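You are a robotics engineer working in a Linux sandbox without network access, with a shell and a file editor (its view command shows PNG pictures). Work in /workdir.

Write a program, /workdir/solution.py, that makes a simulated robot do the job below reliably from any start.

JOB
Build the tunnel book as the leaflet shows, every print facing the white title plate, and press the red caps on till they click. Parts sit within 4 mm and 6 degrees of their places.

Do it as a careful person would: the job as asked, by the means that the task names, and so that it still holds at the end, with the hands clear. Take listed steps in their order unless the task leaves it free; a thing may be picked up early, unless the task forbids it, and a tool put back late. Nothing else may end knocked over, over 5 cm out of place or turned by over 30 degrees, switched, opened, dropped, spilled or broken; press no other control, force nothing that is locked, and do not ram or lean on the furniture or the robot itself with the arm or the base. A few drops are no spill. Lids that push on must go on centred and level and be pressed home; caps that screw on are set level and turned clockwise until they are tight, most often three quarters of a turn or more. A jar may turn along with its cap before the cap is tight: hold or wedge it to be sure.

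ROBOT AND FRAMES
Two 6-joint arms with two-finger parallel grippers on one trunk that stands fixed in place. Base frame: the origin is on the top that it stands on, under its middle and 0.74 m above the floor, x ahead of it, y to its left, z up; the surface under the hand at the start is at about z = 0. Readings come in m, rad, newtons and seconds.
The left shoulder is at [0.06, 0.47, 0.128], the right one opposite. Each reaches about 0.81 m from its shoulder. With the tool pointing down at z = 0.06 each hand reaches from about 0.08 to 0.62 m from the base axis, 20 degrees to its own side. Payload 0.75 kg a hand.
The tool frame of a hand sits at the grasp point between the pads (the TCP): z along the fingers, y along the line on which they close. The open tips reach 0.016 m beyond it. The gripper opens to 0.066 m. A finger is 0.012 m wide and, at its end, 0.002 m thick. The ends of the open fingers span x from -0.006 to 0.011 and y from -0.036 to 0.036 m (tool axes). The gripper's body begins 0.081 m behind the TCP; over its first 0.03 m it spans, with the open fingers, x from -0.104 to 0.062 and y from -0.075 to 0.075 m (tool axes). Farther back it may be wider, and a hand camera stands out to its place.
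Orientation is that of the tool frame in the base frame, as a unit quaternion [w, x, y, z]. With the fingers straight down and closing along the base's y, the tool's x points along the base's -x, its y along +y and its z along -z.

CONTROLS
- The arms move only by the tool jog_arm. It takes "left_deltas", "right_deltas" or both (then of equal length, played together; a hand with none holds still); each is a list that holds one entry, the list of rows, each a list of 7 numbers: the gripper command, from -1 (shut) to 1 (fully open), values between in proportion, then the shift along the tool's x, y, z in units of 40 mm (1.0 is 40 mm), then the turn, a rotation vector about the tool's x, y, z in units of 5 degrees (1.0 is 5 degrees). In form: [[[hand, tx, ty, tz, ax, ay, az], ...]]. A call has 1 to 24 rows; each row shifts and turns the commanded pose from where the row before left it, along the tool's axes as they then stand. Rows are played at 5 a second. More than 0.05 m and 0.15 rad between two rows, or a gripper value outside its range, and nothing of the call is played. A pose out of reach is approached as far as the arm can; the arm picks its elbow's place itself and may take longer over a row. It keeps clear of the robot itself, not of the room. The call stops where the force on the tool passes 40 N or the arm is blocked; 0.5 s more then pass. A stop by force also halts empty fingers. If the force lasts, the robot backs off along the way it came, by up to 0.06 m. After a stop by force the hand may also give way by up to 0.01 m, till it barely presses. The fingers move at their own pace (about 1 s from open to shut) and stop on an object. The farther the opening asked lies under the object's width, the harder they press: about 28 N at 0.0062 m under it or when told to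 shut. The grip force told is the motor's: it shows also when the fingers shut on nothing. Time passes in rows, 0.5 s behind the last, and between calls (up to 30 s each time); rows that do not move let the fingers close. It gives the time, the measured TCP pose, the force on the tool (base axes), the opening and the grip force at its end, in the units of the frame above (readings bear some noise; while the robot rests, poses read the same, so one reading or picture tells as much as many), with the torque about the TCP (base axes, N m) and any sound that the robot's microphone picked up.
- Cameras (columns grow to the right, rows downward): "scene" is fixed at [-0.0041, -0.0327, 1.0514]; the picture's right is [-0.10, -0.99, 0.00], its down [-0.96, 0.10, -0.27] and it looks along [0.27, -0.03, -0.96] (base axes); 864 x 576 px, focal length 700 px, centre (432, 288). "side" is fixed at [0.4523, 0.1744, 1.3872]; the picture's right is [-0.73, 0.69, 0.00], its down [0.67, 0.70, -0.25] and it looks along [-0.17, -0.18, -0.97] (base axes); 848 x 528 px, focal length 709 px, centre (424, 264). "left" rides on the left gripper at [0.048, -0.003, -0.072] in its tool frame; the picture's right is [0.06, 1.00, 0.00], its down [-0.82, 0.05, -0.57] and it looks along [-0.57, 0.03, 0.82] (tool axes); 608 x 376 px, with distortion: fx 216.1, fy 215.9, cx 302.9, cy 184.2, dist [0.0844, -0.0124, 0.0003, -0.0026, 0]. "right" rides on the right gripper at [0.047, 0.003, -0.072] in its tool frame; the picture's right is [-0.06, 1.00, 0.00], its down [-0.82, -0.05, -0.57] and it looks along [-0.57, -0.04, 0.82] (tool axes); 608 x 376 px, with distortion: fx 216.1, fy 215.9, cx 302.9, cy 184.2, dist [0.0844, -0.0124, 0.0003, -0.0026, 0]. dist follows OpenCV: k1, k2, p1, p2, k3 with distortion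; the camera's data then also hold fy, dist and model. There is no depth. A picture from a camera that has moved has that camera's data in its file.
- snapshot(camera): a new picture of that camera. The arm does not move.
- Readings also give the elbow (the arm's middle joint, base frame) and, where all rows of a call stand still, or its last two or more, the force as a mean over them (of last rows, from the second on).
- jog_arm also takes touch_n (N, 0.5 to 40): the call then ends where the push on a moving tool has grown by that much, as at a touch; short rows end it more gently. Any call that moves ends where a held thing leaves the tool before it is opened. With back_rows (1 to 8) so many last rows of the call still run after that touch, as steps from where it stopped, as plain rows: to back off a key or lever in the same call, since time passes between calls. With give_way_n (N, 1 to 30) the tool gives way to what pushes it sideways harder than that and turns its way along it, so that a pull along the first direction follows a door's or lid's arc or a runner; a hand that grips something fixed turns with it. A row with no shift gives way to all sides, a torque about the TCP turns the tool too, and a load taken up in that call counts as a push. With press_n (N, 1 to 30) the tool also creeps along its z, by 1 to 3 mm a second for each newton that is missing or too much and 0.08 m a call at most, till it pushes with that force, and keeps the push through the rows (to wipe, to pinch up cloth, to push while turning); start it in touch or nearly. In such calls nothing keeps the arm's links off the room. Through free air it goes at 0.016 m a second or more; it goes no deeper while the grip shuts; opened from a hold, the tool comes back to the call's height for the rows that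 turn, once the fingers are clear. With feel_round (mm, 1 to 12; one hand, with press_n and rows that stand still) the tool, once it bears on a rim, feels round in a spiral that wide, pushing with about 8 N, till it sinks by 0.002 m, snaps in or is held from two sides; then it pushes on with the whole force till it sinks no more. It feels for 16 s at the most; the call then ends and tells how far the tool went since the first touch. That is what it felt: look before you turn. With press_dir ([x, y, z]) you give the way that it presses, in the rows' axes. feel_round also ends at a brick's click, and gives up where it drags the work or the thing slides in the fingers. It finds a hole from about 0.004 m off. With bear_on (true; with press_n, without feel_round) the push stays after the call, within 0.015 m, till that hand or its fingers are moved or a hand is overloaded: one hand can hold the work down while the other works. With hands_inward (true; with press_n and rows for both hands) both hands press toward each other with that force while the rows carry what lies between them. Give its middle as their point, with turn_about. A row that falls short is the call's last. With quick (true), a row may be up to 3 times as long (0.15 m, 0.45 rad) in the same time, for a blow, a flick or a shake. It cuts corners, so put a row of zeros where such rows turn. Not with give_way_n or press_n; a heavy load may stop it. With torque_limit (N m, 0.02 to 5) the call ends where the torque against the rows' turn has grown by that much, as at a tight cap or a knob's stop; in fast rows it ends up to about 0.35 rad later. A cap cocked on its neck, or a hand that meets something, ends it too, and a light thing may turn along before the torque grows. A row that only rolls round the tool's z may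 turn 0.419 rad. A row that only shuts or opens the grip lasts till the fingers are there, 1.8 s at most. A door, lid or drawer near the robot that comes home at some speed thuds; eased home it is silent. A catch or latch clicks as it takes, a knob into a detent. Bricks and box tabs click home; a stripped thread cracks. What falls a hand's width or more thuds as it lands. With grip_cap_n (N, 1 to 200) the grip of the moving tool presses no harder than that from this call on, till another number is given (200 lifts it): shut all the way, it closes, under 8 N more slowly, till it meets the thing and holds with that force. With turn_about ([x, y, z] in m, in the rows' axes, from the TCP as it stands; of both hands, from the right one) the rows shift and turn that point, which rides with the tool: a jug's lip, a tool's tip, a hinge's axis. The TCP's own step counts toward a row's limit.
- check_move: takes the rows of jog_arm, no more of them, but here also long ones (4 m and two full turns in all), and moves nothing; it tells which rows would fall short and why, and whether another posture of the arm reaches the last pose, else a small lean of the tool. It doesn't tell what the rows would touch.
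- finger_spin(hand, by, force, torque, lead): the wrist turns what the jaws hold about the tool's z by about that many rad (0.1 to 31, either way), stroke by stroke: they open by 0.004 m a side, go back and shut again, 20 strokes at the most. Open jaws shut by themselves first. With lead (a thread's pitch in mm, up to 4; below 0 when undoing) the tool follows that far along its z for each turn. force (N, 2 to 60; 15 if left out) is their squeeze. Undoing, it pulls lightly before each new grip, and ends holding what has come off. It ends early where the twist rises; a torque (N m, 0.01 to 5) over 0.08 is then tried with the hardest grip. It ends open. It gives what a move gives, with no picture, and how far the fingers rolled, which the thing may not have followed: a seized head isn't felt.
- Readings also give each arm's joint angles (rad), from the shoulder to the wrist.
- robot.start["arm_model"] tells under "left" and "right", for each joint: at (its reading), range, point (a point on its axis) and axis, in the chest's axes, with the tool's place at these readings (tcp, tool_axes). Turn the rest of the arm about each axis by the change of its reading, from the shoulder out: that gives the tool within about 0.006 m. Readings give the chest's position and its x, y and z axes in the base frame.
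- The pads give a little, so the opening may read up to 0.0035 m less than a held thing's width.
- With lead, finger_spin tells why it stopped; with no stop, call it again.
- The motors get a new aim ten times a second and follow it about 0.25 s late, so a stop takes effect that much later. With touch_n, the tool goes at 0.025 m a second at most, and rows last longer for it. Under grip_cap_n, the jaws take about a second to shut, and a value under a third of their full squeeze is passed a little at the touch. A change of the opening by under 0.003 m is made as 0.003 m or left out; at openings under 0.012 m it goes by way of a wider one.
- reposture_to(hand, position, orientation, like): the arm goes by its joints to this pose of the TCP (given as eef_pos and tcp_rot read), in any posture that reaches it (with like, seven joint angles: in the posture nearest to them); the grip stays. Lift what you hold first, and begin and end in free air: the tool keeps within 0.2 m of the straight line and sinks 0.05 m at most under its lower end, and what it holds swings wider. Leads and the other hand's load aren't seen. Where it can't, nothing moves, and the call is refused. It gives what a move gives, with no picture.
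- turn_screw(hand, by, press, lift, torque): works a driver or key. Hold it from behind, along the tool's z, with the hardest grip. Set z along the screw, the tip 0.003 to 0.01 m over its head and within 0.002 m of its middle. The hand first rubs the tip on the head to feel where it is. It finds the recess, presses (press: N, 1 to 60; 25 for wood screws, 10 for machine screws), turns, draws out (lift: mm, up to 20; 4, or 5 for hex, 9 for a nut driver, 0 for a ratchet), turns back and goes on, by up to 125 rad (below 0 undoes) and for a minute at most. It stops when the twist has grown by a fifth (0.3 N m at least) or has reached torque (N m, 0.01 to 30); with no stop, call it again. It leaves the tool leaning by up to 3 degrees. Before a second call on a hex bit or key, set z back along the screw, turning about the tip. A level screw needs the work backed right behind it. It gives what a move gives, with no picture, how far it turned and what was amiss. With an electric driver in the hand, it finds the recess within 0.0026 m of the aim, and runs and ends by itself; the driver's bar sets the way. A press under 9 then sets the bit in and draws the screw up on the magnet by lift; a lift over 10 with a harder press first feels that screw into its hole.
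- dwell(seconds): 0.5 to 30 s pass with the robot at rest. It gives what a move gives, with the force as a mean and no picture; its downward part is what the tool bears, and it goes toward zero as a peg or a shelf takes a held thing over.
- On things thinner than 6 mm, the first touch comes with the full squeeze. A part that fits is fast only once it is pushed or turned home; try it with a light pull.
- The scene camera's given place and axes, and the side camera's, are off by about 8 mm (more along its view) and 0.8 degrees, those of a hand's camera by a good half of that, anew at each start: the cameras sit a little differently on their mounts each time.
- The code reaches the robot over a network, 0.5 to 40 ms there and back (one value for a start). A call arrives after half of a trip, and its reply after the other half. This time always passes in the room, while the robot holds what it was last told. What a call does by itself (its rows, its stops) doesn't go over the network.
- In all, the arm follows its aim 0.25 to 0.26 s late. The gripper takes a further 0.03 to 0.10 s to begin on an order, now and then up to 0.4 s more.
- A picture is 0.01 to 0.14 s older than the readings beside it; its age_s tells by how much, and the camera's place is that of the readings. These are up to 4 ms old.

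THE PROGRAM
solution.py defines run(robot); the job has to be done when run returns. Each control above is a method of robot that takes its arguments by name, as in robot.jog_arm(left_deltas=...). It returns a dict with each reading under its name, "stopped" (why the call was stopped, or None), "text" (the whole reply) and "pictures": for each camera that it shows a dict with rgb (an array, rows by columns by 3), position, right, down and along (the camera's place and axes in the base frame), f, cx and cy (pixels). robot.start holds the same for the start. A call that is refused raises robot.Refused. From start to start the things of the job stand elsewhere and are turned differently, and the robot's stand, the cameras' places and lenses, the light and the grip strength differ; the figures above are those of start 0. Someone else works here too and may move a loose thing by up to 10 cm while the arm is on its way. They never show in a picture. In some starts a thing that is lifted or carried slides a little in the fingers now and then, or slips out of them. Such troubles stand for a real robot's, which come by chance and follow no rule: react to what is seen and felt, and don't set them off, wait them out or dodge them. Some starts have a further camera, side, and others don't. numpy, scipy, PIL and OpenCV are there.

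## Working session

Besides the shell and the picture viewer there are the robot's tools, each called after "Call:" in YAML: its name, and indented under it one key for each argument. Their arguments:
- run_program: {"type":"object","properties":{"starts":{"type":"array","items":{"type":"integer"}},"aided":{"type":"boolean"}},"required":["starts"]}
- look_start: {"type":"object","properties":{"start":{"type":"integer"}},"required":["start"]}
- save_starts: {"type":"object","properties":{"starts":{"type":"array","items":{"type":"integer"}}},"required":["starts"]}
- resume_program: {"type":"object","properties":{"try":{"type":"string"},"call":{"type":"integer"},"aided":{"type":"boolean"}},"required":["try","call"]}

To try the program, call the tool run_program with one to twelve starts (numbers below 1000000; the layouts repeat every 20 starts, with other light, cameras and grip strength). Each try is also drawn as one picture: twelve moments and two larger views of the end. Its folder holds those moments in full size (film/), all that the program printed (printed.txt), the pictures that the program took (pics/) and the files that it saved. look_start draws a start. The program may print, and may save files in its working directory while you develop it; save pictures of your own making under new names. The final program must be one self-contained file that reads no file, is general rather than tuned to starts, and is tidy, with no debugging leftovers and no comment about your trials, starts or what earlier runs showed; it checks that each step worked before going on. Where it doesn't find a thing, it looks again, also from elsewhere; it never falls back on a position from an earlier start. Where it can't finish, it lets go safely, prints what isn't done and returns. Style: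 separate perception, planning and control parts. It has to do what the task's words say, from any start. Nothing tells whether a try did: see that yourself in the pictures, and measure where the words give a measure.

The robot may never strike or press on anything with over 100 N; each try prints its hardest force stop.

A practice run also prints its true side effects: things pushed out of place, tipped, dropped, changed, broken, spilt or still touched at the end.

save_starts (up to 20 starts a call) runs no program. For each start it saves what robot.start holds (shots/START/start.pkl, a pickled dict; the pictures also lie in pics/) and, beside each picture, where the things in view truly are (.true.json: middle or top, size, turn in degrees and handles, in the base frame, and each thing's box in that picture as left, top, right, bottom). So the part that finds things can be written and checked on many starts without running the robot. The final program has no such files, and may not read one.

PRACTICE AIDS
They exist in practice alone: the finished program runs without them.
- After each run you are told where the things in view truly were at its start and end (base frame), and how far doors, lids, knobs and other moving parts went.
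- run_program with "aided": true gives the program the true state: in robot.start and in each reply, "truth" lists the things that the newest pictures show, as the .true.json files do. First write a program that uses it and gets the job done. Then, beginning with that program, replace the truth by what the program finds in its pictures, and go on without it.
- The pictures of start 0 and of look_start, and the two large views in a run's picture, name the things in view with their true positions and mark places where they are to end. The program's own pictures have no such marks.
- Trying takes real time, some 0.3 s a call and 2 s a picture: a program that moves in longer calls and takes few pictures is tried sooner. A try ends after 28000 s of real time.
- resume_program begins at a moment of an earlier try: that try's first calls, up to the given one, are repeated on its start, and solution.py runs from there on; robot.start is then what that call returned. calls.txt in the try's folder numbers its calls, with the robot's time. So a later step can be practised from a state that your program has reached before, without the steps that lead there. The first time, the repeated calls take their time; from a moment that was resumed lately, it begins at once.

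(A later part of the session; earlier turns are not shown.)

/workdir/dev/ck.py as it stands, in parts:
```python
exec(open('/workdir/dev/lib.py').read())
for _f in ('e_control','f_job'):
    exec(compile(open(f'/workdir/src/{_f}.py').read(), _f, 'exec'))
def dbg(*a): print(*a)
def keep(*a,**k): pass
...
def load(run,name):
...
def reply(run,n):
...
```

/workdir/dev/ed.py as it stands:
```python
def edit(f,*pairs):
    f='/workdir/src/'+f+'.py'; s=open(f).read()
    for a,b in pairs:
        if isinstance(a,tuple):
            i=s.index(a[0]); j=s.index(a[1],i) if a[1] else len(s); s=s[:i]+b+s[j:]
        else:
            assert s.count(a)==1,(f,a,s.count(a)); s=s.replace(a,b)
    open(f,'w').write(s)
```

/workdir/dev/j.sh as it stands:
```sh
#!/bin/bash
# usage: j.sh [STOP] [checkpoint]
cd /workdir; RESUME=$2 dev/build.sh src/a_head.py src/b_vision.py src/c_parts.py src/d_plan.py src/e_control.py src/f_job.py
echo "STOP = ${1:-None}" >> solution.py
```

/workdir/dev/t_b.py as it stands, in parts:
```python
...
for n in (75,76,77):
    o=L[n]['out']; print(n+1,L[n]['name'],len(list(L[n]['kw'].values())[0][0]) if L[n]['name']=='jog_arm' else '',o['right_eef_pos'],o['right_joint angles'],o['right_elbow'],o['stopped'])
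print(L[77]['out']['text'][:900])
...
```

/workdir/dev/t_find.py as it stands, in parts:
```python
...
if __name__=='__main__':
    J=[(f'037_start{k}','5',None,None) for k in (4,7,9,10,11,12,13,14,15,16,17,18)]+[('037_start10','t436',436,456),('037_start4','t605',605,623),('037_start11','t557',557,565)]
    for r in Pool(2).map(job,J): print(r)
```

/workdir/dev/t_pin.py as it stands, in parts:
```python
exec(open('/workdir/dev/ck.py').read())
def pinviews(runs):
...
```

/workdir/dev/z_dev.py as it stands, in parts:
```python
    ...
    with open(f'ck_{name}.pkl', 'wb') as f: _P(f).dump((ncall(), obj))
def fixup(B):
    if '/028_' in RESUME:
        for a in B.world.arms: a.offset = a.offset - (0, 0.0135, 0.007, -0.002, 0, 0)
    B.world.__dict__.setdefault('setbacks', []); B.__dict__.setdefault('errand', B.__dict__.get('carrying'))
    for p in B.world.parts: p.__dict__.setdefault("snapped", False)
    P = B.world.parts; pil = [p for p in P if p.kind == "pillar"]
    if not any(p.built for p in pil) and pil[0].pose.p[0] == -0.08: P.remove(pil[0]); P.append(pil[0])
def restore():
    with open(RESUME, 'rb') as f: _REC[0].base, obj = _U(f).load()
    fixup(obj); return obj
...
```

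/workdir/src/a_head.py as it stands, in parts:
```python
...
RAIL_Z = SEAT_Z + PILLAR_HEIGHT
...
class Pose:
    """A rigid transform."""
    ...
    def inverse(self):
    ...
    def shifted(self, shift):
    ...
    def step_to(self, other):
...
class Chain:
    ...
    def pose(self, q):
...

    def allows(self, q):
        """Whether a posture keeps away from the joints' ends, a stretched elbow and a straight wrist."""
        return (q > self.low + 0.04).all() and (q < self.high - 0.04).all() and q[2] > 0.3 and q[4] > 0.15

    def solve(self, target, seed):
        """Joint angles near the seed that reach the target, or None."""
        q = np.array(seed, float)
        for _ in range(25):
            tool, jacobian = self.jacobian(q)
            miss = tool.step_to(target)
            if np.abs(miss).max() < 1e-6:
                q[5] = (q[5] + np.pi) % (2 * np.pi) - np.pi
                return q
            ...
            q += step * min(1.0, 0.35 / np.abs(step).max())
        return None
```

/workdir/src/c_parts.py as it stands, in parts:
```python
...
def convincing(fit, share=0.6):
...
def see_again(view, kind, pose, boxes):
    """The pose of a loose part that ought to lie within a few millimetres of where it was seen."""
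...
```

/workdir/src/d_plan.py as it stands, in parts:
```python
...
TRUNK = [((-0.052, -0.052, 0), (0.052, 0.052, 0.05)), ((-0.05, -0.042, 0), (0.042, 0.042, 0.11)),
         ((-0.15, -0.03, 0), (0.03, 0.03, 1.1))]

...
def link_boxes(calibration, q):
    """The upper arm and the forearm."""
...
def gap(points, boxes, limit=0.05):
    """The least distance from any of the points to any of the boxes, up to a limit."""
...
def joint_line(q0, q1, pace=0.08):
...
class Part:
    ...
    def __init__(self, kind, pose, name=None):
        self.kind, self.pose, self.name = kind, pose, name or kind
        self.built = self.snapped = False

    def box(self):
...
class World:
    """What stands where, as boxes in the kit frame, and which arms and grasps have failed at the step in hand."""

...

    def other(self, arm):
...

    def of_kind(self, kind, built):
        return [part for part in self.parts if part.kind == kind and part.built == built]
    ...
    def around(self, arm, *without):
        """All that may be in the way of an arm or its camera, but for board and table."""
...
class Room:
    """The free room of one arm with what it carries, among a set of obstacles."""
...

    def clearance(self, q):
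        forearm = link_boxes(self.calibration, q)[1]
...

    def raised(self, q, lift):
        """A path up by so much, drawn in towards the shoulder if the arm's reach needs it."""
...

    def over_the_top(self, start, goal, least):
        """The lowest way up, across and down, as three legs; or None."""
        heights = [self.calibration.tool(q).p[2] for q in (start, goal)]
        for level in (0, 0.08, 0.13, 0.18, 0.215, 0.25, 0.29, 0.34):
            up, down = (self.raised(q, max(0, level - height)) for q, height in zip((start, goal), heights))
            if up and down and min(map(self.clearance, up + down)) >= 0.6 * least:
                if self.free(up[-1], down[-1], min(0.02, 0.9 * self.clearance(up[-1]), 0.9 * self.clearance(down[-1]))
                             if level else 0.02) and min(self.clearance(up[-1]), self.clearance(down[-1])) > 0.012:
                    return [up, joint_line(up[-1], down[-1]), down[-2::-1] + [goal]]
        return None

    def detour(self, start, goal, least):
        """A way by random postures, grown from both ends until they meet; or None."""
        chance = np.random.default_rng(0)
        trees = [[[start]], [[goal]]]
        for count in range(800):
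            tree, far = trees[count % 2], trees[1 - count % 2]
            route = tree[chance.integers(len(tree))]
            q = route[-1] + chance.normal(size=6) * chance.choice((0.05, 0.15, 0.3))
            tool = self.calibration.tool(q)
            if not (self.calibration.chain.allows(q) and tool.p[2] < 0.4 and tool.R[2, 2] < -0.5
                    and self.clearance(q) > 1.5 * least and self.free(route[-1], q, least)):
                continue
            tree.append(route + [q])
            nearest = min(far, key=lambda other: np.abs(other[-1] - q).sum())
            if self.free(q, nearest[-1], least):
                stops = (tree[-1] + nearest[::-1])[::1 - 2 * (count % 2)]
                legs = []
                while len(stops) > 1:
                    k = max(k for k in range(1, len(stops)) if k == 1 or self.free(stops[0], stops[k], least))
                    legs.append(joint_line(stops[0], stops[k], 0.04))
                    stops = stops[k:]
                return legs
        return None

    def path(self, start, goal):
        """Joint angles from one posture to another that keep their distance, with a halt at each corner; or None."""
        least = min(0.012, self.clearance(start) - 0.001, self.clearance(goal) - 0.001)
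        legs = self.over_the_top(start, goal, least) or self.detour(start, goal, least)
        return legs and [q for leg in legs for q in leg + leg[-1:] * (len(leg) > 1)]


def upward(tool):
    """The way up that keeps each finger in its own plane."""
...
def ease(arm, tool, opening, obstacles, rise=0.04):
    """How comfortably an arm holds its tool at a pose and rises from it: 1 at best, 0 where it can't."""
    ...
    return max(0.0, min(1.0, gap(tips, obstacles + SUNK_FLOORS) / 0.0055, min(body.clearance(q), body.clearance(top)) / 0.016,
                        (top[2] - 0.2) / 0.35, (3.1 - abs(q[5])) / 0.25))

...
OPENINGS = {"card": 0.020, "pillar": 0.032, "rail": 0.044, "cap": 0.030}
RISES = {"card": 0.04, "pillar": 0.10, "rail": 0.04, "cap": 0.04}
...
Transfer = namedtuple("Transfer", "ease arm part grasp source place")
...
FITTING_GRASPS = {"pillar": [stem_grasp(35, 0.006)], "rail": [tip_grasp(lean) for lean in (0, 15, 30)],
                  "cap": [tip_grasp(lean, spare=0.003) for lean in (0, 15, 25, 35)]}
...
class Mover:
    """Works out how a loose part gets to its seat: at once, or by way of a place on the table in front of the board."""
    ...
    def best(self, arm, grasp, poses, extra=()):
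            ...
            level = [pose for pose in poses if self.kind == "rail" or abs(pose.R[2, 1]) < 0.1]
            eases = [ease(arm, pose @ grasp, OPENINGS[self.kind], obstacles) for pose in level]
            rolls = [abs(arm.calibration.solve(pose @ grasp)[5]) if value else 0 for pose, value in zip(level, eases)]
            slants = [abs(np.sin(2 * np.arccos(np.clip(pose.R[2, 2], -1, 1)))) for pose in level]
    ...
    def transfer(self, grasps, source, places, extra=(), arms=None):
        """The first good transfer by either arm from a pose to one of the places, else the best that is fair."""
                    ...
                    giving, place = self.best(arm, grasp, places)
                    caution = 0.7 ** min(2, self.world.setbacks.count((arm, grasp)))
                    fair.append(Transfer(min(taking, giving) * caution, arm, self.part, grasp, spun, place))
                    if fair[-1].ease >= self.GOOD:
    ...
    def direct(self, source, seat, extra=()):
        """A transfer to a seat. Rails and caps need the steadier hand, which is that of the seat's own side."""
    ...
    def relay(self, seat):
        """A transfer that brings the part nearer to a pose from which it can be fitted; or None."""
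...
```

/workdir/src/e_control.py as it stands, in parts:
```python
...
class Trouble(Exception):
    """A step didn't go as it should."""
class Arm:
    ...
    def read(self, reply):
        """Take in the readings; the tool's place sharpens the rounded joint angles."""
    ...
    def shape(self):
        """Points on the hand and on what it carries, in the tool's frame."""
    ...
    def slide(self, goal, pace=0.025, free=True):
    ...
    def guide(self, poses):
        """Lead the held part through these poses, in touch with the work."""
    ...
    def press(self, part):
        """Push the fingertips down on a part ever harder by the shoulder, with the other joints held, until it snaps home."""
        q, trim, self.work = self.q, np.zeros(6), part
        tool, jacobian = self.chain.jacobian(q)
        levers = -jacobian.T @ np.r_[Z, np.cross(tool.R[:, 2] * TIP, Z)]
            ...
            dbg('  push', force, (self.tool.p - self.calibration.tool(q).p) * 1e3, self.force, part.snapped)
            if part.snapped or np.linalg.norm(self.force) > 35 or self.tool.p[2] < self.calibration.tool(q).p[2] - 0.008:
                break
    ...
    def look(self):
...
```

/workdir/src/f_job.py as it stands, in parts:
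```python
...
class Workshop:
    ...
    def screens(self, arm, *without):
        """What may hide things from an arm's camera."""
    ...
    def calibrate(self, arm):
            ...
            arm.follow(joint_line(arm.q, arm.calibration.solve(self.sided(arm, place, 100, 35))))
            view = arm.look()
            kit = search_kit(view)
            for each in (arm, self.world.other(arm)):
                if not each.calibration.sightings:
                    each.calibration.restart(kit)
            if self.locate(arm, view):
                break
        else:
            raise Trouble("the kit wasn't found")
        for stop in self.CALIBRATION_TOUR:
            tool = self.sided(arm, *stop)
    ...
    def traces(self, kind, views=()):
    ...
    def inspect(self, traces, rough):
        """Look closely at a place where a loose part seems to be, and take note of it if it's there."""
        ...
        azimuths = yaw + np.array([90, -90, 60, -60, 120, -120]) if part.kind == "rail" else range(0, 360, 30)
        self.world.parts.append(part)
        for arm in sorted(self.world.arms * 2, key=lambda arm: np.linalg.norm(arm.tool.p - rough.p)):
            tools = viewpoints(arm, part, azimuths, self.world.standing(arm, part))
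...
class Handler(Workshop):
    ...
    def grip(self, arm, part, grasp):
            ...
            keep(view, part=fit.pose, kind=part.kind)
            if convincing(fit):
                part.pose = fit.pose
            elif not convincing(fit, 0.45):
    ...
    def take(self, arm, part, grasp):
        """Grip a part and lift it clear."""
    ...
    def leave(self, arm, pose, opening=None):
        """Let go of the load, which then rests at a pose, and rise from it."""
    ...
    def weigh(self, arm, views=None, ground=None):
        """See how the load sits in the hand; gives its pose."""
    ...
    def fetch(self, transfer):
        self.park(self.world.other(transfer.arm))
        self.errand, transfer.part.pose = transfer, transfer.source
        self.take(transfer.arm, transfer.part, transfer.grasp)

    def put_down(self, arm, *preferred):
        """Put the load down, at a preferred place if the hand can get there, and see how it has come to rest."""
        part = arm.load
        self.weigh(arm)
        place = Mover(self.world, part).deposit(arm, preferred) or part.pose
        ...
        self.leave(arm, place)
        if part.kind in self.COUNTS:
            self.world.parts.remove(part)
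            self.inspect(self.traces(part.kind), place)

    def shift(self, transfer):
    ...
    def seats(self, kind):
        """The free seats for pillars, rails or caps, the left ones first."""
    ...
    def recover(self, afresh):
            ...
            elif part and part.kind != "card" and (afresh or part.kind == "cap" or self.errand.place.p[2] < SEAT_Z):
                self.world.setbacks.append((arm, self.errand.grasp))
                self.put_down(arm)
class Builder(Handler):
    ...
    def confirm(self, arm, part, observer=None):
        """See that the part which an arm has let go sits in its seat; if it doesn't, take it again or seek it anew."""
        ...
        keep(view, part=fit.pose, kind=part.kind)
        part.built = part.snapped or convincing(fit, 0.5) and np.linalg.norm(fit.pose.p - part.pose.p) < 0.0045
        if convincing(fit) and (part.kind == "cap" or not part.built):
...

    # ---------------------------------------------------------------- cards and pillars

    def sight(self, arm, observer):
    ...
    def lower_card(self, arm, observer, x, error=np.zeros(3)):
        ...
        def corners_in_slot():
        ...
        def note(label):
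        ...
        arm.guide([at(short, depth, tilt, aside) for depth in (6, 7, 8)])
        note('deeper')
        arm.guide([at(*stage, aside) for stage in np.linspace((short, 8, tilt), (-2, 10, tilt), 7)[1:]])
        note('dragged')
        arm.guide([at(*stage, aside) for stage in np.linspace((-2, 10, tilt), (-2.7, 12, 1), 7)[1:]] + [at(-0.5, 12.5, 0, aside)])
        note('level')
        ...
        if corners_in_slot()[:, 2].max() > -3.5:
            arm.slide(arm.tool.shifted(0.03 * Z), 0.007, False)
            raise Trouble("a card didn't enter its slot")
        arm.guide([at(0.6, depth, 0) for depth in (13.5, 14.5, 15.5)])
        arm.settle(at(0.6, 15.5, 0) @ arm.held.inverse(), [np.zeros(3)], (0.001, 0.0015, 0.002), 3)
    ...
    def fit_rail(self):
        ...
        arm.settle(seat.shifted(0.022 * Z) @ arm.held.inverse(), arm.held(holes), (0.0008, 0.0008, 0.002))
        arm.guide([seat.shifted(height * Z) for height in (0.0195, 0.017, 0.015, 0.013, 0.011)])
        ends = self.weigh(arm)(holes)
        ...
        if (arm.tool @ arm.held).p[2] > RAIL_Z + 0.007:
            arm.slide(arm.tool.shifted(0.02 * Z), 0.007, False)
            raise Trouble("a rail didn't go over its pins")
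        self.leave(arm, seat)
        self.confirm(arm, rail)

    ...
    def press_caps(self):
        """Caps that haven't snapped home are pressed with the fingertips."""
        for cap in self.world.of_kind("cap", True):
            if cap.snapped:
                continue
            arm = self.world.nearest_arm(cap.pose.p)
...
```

```bash
cd /workdir && cat > dev/t_x.py <<'E'
exec(open('/workdir/dev/ed.py').read())
edit('d_plan',
(('    def clearance(self, q):','    def raised('),'''    def clearances(self, q):
        """How far hand, load and forearm are from each obstacle."""
        forearm = link_boxes(self.calibration, q)[1]
        points = np.r_[self.calibration.tool(q)(self.points), forearm.pose(self.LINK * forearm.half)]
        return np.array([gap(points, [box], 0.025) for box in self.obstacles])

    def clearance(self, q):
        return self.clearances(q).min()

    def free(self, path, least):
        """Whether all postures of a path keep their distances."""
        return all((self.clearances(q) >= least).all() for q in path)

    def open_between(self, a, b, least):
        return self.free(joint_line(a, b, 0.035), least)

'''),
(('    def over_the_top','def upward'),'''    def over_the_top(self, start, goal, least):
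        """The lowest way up, across and down, as three legs; or None."""
        heights = [self.calibration.tool(q).p[2] for q in (start, goal)]
        for level in (0, 0.08, 0.13, 0.18, 0.215, 0.25, 0.29, 0.34):
            up, down = (self.raised(q, max(0, level - height)) for q, height in zip((start, goal), heights))
            if not (up and down and self.free(up + down, np.minimum(least, 0.6 * max(least.min(), 0.003)))):
                continue
            aloft = np.minimum(self.clearances(up[-1]), self.clearances(down[-1])) - 0.002
            if (aloft > np.where(least > 0, 0.01 if level else 0.018, least - 0.002)).all():
                if self.open_between(up[-1], down[-1], np.minimum(0.02, aloft)):
                    return [up, joint_line(up[-1], down[-1]), down[-2::-1] + [goal]]
        return None

    def detour(self, start, goal, least):
        """A way by random postures, grown from both ends until they meet; or None."""
        chance = np.random.default_rng(0)
        trees = [[[start]], [[goal]]]
        for count in range(800):
            tree, far = trees[count % 2], trees[1 - count % 2]
            route = tree[chance.integers(len(tree))]
            q = route[-1] + chance.normal(size=6) * chance.choice((0.05, 0.15, 0.3))
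            tool = self.calibration.tool(q)
            if not (self.calibration.chain.allows(q) and tool.p[2] < 0.4 and tool.R[2, 2] < -0.5
                    and self.free([q], least + 0.003) and self.open_between(route[-1], q, least)):
                continue
            tree.append(route + [q])
            nearest = min(far, key=lambda other: np.abs(other[-1] - q).sum())
            if self.open_between(q, nearest[-1], least):
                stops = (tree[-1] + nearest[::-1])[::1 - 2 * (count % 2)]
                legs = []
                while len(stops) > 1:
                    k = max(k for k in range(1, len(stops)) if k == 1 or self.open_between(stops[0], stops[k], least))
                    legs.append(joint_line(stops[0], stops[k], 0.04))
                    stops = stops[k:]
                return legs
        return None

    def path(self, start, goal):
        """Joint angles from one posture to another, with a halt at each corner; or None.

        The way may come close only to those obstacles that are close at one of its ends.
        """
        least = np.minimum(0.013, np.minimum(self.clearances(start), self.clearances(goal))) - 0.001
        legs = (self.over_the_top(start, goal, least) or self.detour(start, goal, least)
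                or self.detour(start, goal, np.minimum(least, 0.004)))
        return legs and [q for leg in legs for q in leg + leg[-1:] * (len(leg) > 1)]


'''),
('''                        (top[2] - 0.2) / 0.35, (3.1 - abs(q[5])) / 0.25))''','''                        (top[2] - 0.2) / 0.35, (3.1 - abs(q[5])) / 0.25, min(map(arm.chain.leeway, (q, top))) / 0.1))'''),
('''    """What stands where, as boxes in the kit frame, and which arms and grasps have failed at the step in hand."""''',
 '''    """What stands where, as boxes in the kit frame, and in which poses the arms have failed at the step in hand."""'''),
('''    def of_kind(self''','''    def caution(self, arm, tool):
        """A factor that is less than 1 for a tool pose like those that have failed."""
        steps = [tool.step_to(failed) / np.repeat((0.03, 0.5), 3) for each, failed in self.setbacks if each is arm]
        return np.prod([1 - 0.35 * np.exp(-step @ step) for step in steps])

    def of_kind(self'''),
('''            eases = [ease(arm, pose @ grasp, OPENINGS[self.kind], obstacles) for pose in level]
''','''            eases = [ease(arm, pose @ grasp, OPENINGS[self.kind], obstacles, RISES[self.kind])
                     * self.world.caution(arm, pose @ grasp) for pose in level]
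'''),
('''                    caution = 0.7 ** min(2, self.world.setbacks.count((arm, grasp)))
                    fair.append(Transfer(min(taking, giving) * caution, arm''','''                    fair.append(Transfer(min(taking, giving), arm'''),
)
edit('a_head',(('    def allows(','    def solve('),'''    def leeway(self, q):
        """How far a posture is from a straight wrist and from the ends of all joints but the roll."""
        return min(np.minimum(q - self.low, self.high - q)[:5].min() - 0.04, q[4] - 0.15)

    def allows(self, q):
        """Whether a posture keeps away from the joints' ends, a straight wrist and a stretched elbow."""
        return self.leeway(q) > 0 and self.low[5] + 0.04 < q[5] < self.high[5] - 0.04 and q[2] > 0.3

'''))
edit('f_job',
('''        self.errand, transfer.part.pose = transfer, transfer.source
        self.take(transfer.arm, transfer.part, transfer.grasp)
''','''        self.errand, transfer.part.pose = transfer, transfer.source
        try:
            self.take(transfer.arm, transfer.part, transfer.grasp)
        except Trouble:
            self.world.setbacks.append((transfer.arm, transfer.source @ transfer.grasp))
            raise
'''),
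('self.world.setbacks.append((arm, self.errand.grasp))','self.world.setbacks.append((arm, self.errand.place @ self.errand.grasp))'),
('''        self.world.parts.append(part)
        for arm in sorted''','''        self.world.parts.insert(0, part)
        for arm in sorted'''),
('''        if part.kind in self.COUNTS:
            self.world.parts.remove(part)
            self.inspect(self.traces(part.kind), place)
''','''        view = arm.look()
        fit = see_again(view, part.kind, place, self.screens(arm, part))
        dbg('  put', part.name, fit.agreeing, fit.tried, place.step_to(fit.pose) * 1e3)
        keep(view, part=fit.pose, kind=part.kind)
        if convincing(fit, 0.8) and place.R[2, 2] > 0.999:
            part.pose = fit.pose
        elif part.kind in self.COUNTS:
            self.world.parts.remove(part)
            self.inspect(self.traces(part.kind), place)
'''),
('np.linalg.norm(fit.pose.p - part.pose.p) < 0.0045','(np.abs(part.pose.inverse()(fit.pose.p)) < (0.008, 0.0045, 0.004)).all()'),
('''        note('deeper')
''','''        note('deeper')
        if corners_in_slot()[0, 2] > -5.6:
            self.back_out(arm, "a card didn't find its slot")
'''),
('''            arm.slide(arm.tool.shifted(0.03 * Z), 0.007, False)
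            raise Trouble("a card didn't enter its slot")
''','''            self.back_out(arm, "a card didn't enter its slot")
'''),
('''    # ---------------------------------------------------------------- cards and pillars
''','''    def back_out(self, arm, trouble):
        arm.slide(arm.tool.shifted(0.025 * Z), 0.007, False)
        raise Trouble(trouble)

    # ---------------------------------------------------------------- cards and pillars
'''),
('''            if convincing(fit):
                pillar.pose = fit.pose''','''            if convincing(fit, 0.6 if arm.load.kind == "rail" else 0.38):
                pillar.pose = fit.pose'''),
(('        arm.guide([seat.shifted(height * Z) for height in (0.0195','        self.leave(arm, seat)\n        self.confirm(arm, rail)'),
'''        for heights, highest in (((0.0195, 0.017, 0.015, 0.013, 0.011), 0.015), ((0.006, 0.003, 0.001), 0.012)):
            arm.guide([seat.shifted(height * Z) for height in heights])
            ends = self.weigh(arm)(holes)
            dbg('  ends', (ends - seat(holes)).ravel() * 1e3)
            if ends[:, 2].max() > RAIL_Z + highest:
                self.back_out(arm, "a rail didn't go over its pins")
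'''),
('''            arm.slide(arm.tool.shifted(0.02 * Z), 0.007, False)
            raise Trouble("a cap didn't go over its pin")
''','''            self.back_out(arm, "a cap didn't go over its pin")
'''),
('''        """Caps that haven't snapped home are pressed with the fingertips."""''','''        """Each cap is pressed home with the fingertips; one that snapped while it was held may have been lifted again."""'''),
('''            if cap.snapped:
                continue''','''            if cap.snapped and cap.pressed:
                continue'''),
)
edit('d_plan',('self.built = self.snapped = False','self.built = self.snapped = self.pressed = False'))
edit('e_control',
('''        q, trim, self.work = self.q, np.zeros(6), part
''','''        q, trim, least, self.work = self.q, np.zeros(6), 18 * part.snapped, part
'''),
('''            if part.snapped or np.linalg.norm(self.force) > 35 or''','''            part.pressed = part.snapped and force >= least
            if part.pressed or np.linalg.norm(self.force) > 35 or'''))
E
python3 dev/t_x.py; cat > dev/t_x.py <<'E'
exec(open('/workdir/dev/ck.py').read())
for run in ('038_start0','038_start2','038_start12','038_start4','037_start10'):
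    b=load(run,'13'); w=b.world
    for k,p in enumerate(w.of_kind('pillar',False)):
        m=Mover(w,p); g=FITTING_GRASPS['pillar'][0]; seat=b.seats('pillar')[0]; t0=time.time()
        d=m.direct(p.pose,seat); r=None if d else m.relay(seat)
        print(run,p.pose.p*1e3,d and (d.arm.side,round(d.ease,2)),r and (r.arm.side,round(r.ease,2),r.place.p*1e3),round(time.time()-t0,1))
        p.pose=seat; p.built=True
run='038_start6'; b=load(run,'13'); a=b.right; a.work=None; w=b.world
a.read(reply(run,285)); q1=a.q; a.read(reply(run,284)); q0=a.q
p=w.of_kind('pillar',False)[0]; p.pose=Pose((-.225,-.1895,0))
room=Room(a.calibration,a.shape(),w.around(a)); t0=time.time()
P=room.path(q0,q1); print(time.time()-t0,[round(gap(a.calibration.tool(q)(a.shape()),[p.box()])*1e3) for q in P])
E
python3 dev/t_x.py
```

```text
038_start0 [ -20. -150.   18.] None ('right', np.float64(0.93), array([-225.  , -100.55,    0.5 ])) 0.7
038_start0 [  40. -150.   18.] ('right', np.float64(1.0)) None 0.3
038_start0 [ 100. -150.   18.] ('right', np.float64(1.0)) None 0.2
038_start0 [ -80. -150.   18.] ('right', np.float64(1.0)) None 0.2
038_start2 [ -20. -150.   18.] None ('right', np.float64(0.93), array([-185.  ,  -90.97,    0.5 ])) 0.7
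038_start2 [  40. -150.   18.] ('right', np.float64(1.0)) None 0.2
038_start2 [ 100. -150.   18.] ('right', np.float64(1.0)) None 0.2
038_start2 [ -80. -150.   18.] ('right', np.float64(1.0)) None 0.3
038_start12 [ -20. -150.   18.] None ('right', np.float64(0.93), array([-185.  , -190.25,    0.5 ])) 0.7
038_start12 [  40. -150.   18.] ('right', np.float64(0.81)) None 0.3
038_start12 [ 100. -150.   18.] ('right', np.float64(1.0)) None 0.3
038_start12 [ -80. -150.   18.] ('right', np.float64(1.0)) None 0.2
038_start4 [ -20. -150.   18.] None ('right', np.float64(0.93), array([-185.  , -191.63,    0.5 ])) 0.7
038_start4 [  40. -150.   18.] ('right', np.float64(0.9)) None 0.3
038_start4 [ 100. -150.   18.] ('right', np.float64(1.0)) None 0.2
038_start4 [ -80. -150.   18.] ('right', np.float64(1.0)) None 0.2
037_start10 [ -20. -150.   18.] None ('right', np.float64(0.93), array([-185.  , -139.33,    0.5 ])) 0.6
037_start10 [  40. -150.   18.] ('right', np.float64(1.0)) None 0.3
037_start10 [ 100. -150.   18.] ('right', np.float64(1.0)) None 0.2
037_start10 [ -80. -150.   18.] ('right', np.float64(1.0)) None 0.2
0.19941449165344238 [20, 24, 32, 43, 50, 50, 50, 50, 50, 50, 50, 50, 50, 50, 50, 50, 43, 36, 31, 28, 25, 24, 23, 23, 23, 24, 25, 27, 29, 32, 34, 37, 41, 41, 37, 37, 39, 41, 45, 48, 48]
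```

```bash
cd /workdir && cat > dev/t_x.py <<'E'
exec(open('/workdir/dev/ck.py').read())
run='038_start0'
b=load(run,'13'); w=b.world; p=w.of_kind('pillar',False)[0]
r=Mover(w,p).relay(b.seats('pillar')[0]); a=r.arm
for h in (0,0.04,0.1): print(a.calibration.solve((r.place@r.grasp).shifted(h*Z)))
print(a.chain.low,a.chain.high)
print(load(run,'t273').right.q, load('038_start19','t317').right.q, load('038_start19','t322').right.q)
for run,n in (('038_start12',332),('038_start4',862)):
    print(reply(run,n)['text'][-500:], reply(run,n)['right_joint angles'])
E
python3 dev/t_x.py
```

```text
[ 1.62 -0.08  2.49 -1.02  0.36  1.47]
[ 1.62 -0.19  2.43 -0.72  0.47  1.15]
[ 1.62 -0.32  2.31 -0.51  0.67  0.89]
[-3.05 -1.82  0.03 -3.05 -1.83 -3.05] [3.05 1.22 3.11 3.05 2.2  3.05]
[ 1.36 -0.13  2.52  0.72  0.17 -0.89] [ 1.48 -0.12  2.51 -0.58  0.18  0.6 ] [ 1.49 -0.12  2.52 -0.73  0.16  0.75]
6, 3.3]
right_torque: [-0.1, 0.41, 0.0]
right_opening: 0.0656
right_grip_force: 0.1
right_joint angles: [0.051, -0.763, 0.0, 2.569, -0.089, 1.555, -0.232]
right_elbow: [-0.1039, -0.478, 0.3859]
right hand out of reach, approached as far as the arm can: row 5 (row 5: the arm would meet the robot's body; short by 0.008 m and 0.035 rad)
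right joints allow a turn about the tool's z of: [1.047, 0.0]
chest position: [0.0001, -0.0, 0.1281]
chest axes: [[1.0, 0.0, 0.0], [0.0, 1.0, 0.0], [0.0, 0.0, 1.0]] [0.051, -0.763, 0.0, 2.569, -0.089, 1.555, -0.232]
]
right_torque: [0.12, -0.32, -0.04]
right_opening: 0.0655
right_grip_force: 0.1
right_joint angles: [0.216, -0.728, 0.0, 2.609, 0.017, 1.326, 0.012]
right_elbow: [-0.0919, -0.5031, 0.392]
right hand out of reach, approached as far as the arm can: row 13 (row 13: the arm would meet the robot's body; short by 0.007 m and 0.035 rad)
right joints allow a turn about the tool's z of: [0.0, -1.047]
chest position: [0.0001, 0.0001, 0.1282]
chest axes: [[1.0, 0.0, 0.0], [0.0, 1.0, 0.0], [0.0, 0.0, 1.0]] [0.216, -0.728, 0.0, 2.609, 0.017, 1.326, 0.012]
```

```bash
cd /workdir && cat > dev/t_x.py <<'E'
exec(open('/workdir/dev/ed.py').read())
edit('d_plan',('(q, top))) / 0.1))','(q, top))) / 0.2))'),
('''         ((-0.15, -0.03, 0), (0.03, 0.03, 1.1))]''','''         ((-0.15, -0.03, 0), (0.03, 0.03, 1.1)), ((-0.02, 0.40, 0), (0.13, 0.54, 0.2)), ((-0.02, -0.54, 0), (0.13, -0.40, 0.2))]'''))
E
python3 dev/t_x.py; python3 - <<'E'
import re
s=open('/workdir/dev/z_dev.py').read()
i=s.index('def fixup'); j=s.index('def restore')
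s=s[:i]+'''def fixup(B):
    for p in B.world.parts: p.__dict__.setdefault("snapped", False); p.__dict__.setdefault("pressed", p.snapped)
    for a in B.world.arms: a.__dict__.setdefault("work", None)
'''+s[j:]
open('/workdir/dev/z_dev.py','w').write(s)
E
dev/j.sh None; rm -rf runs/00* runs/01* runs/02*
```

```text
(no output)
```

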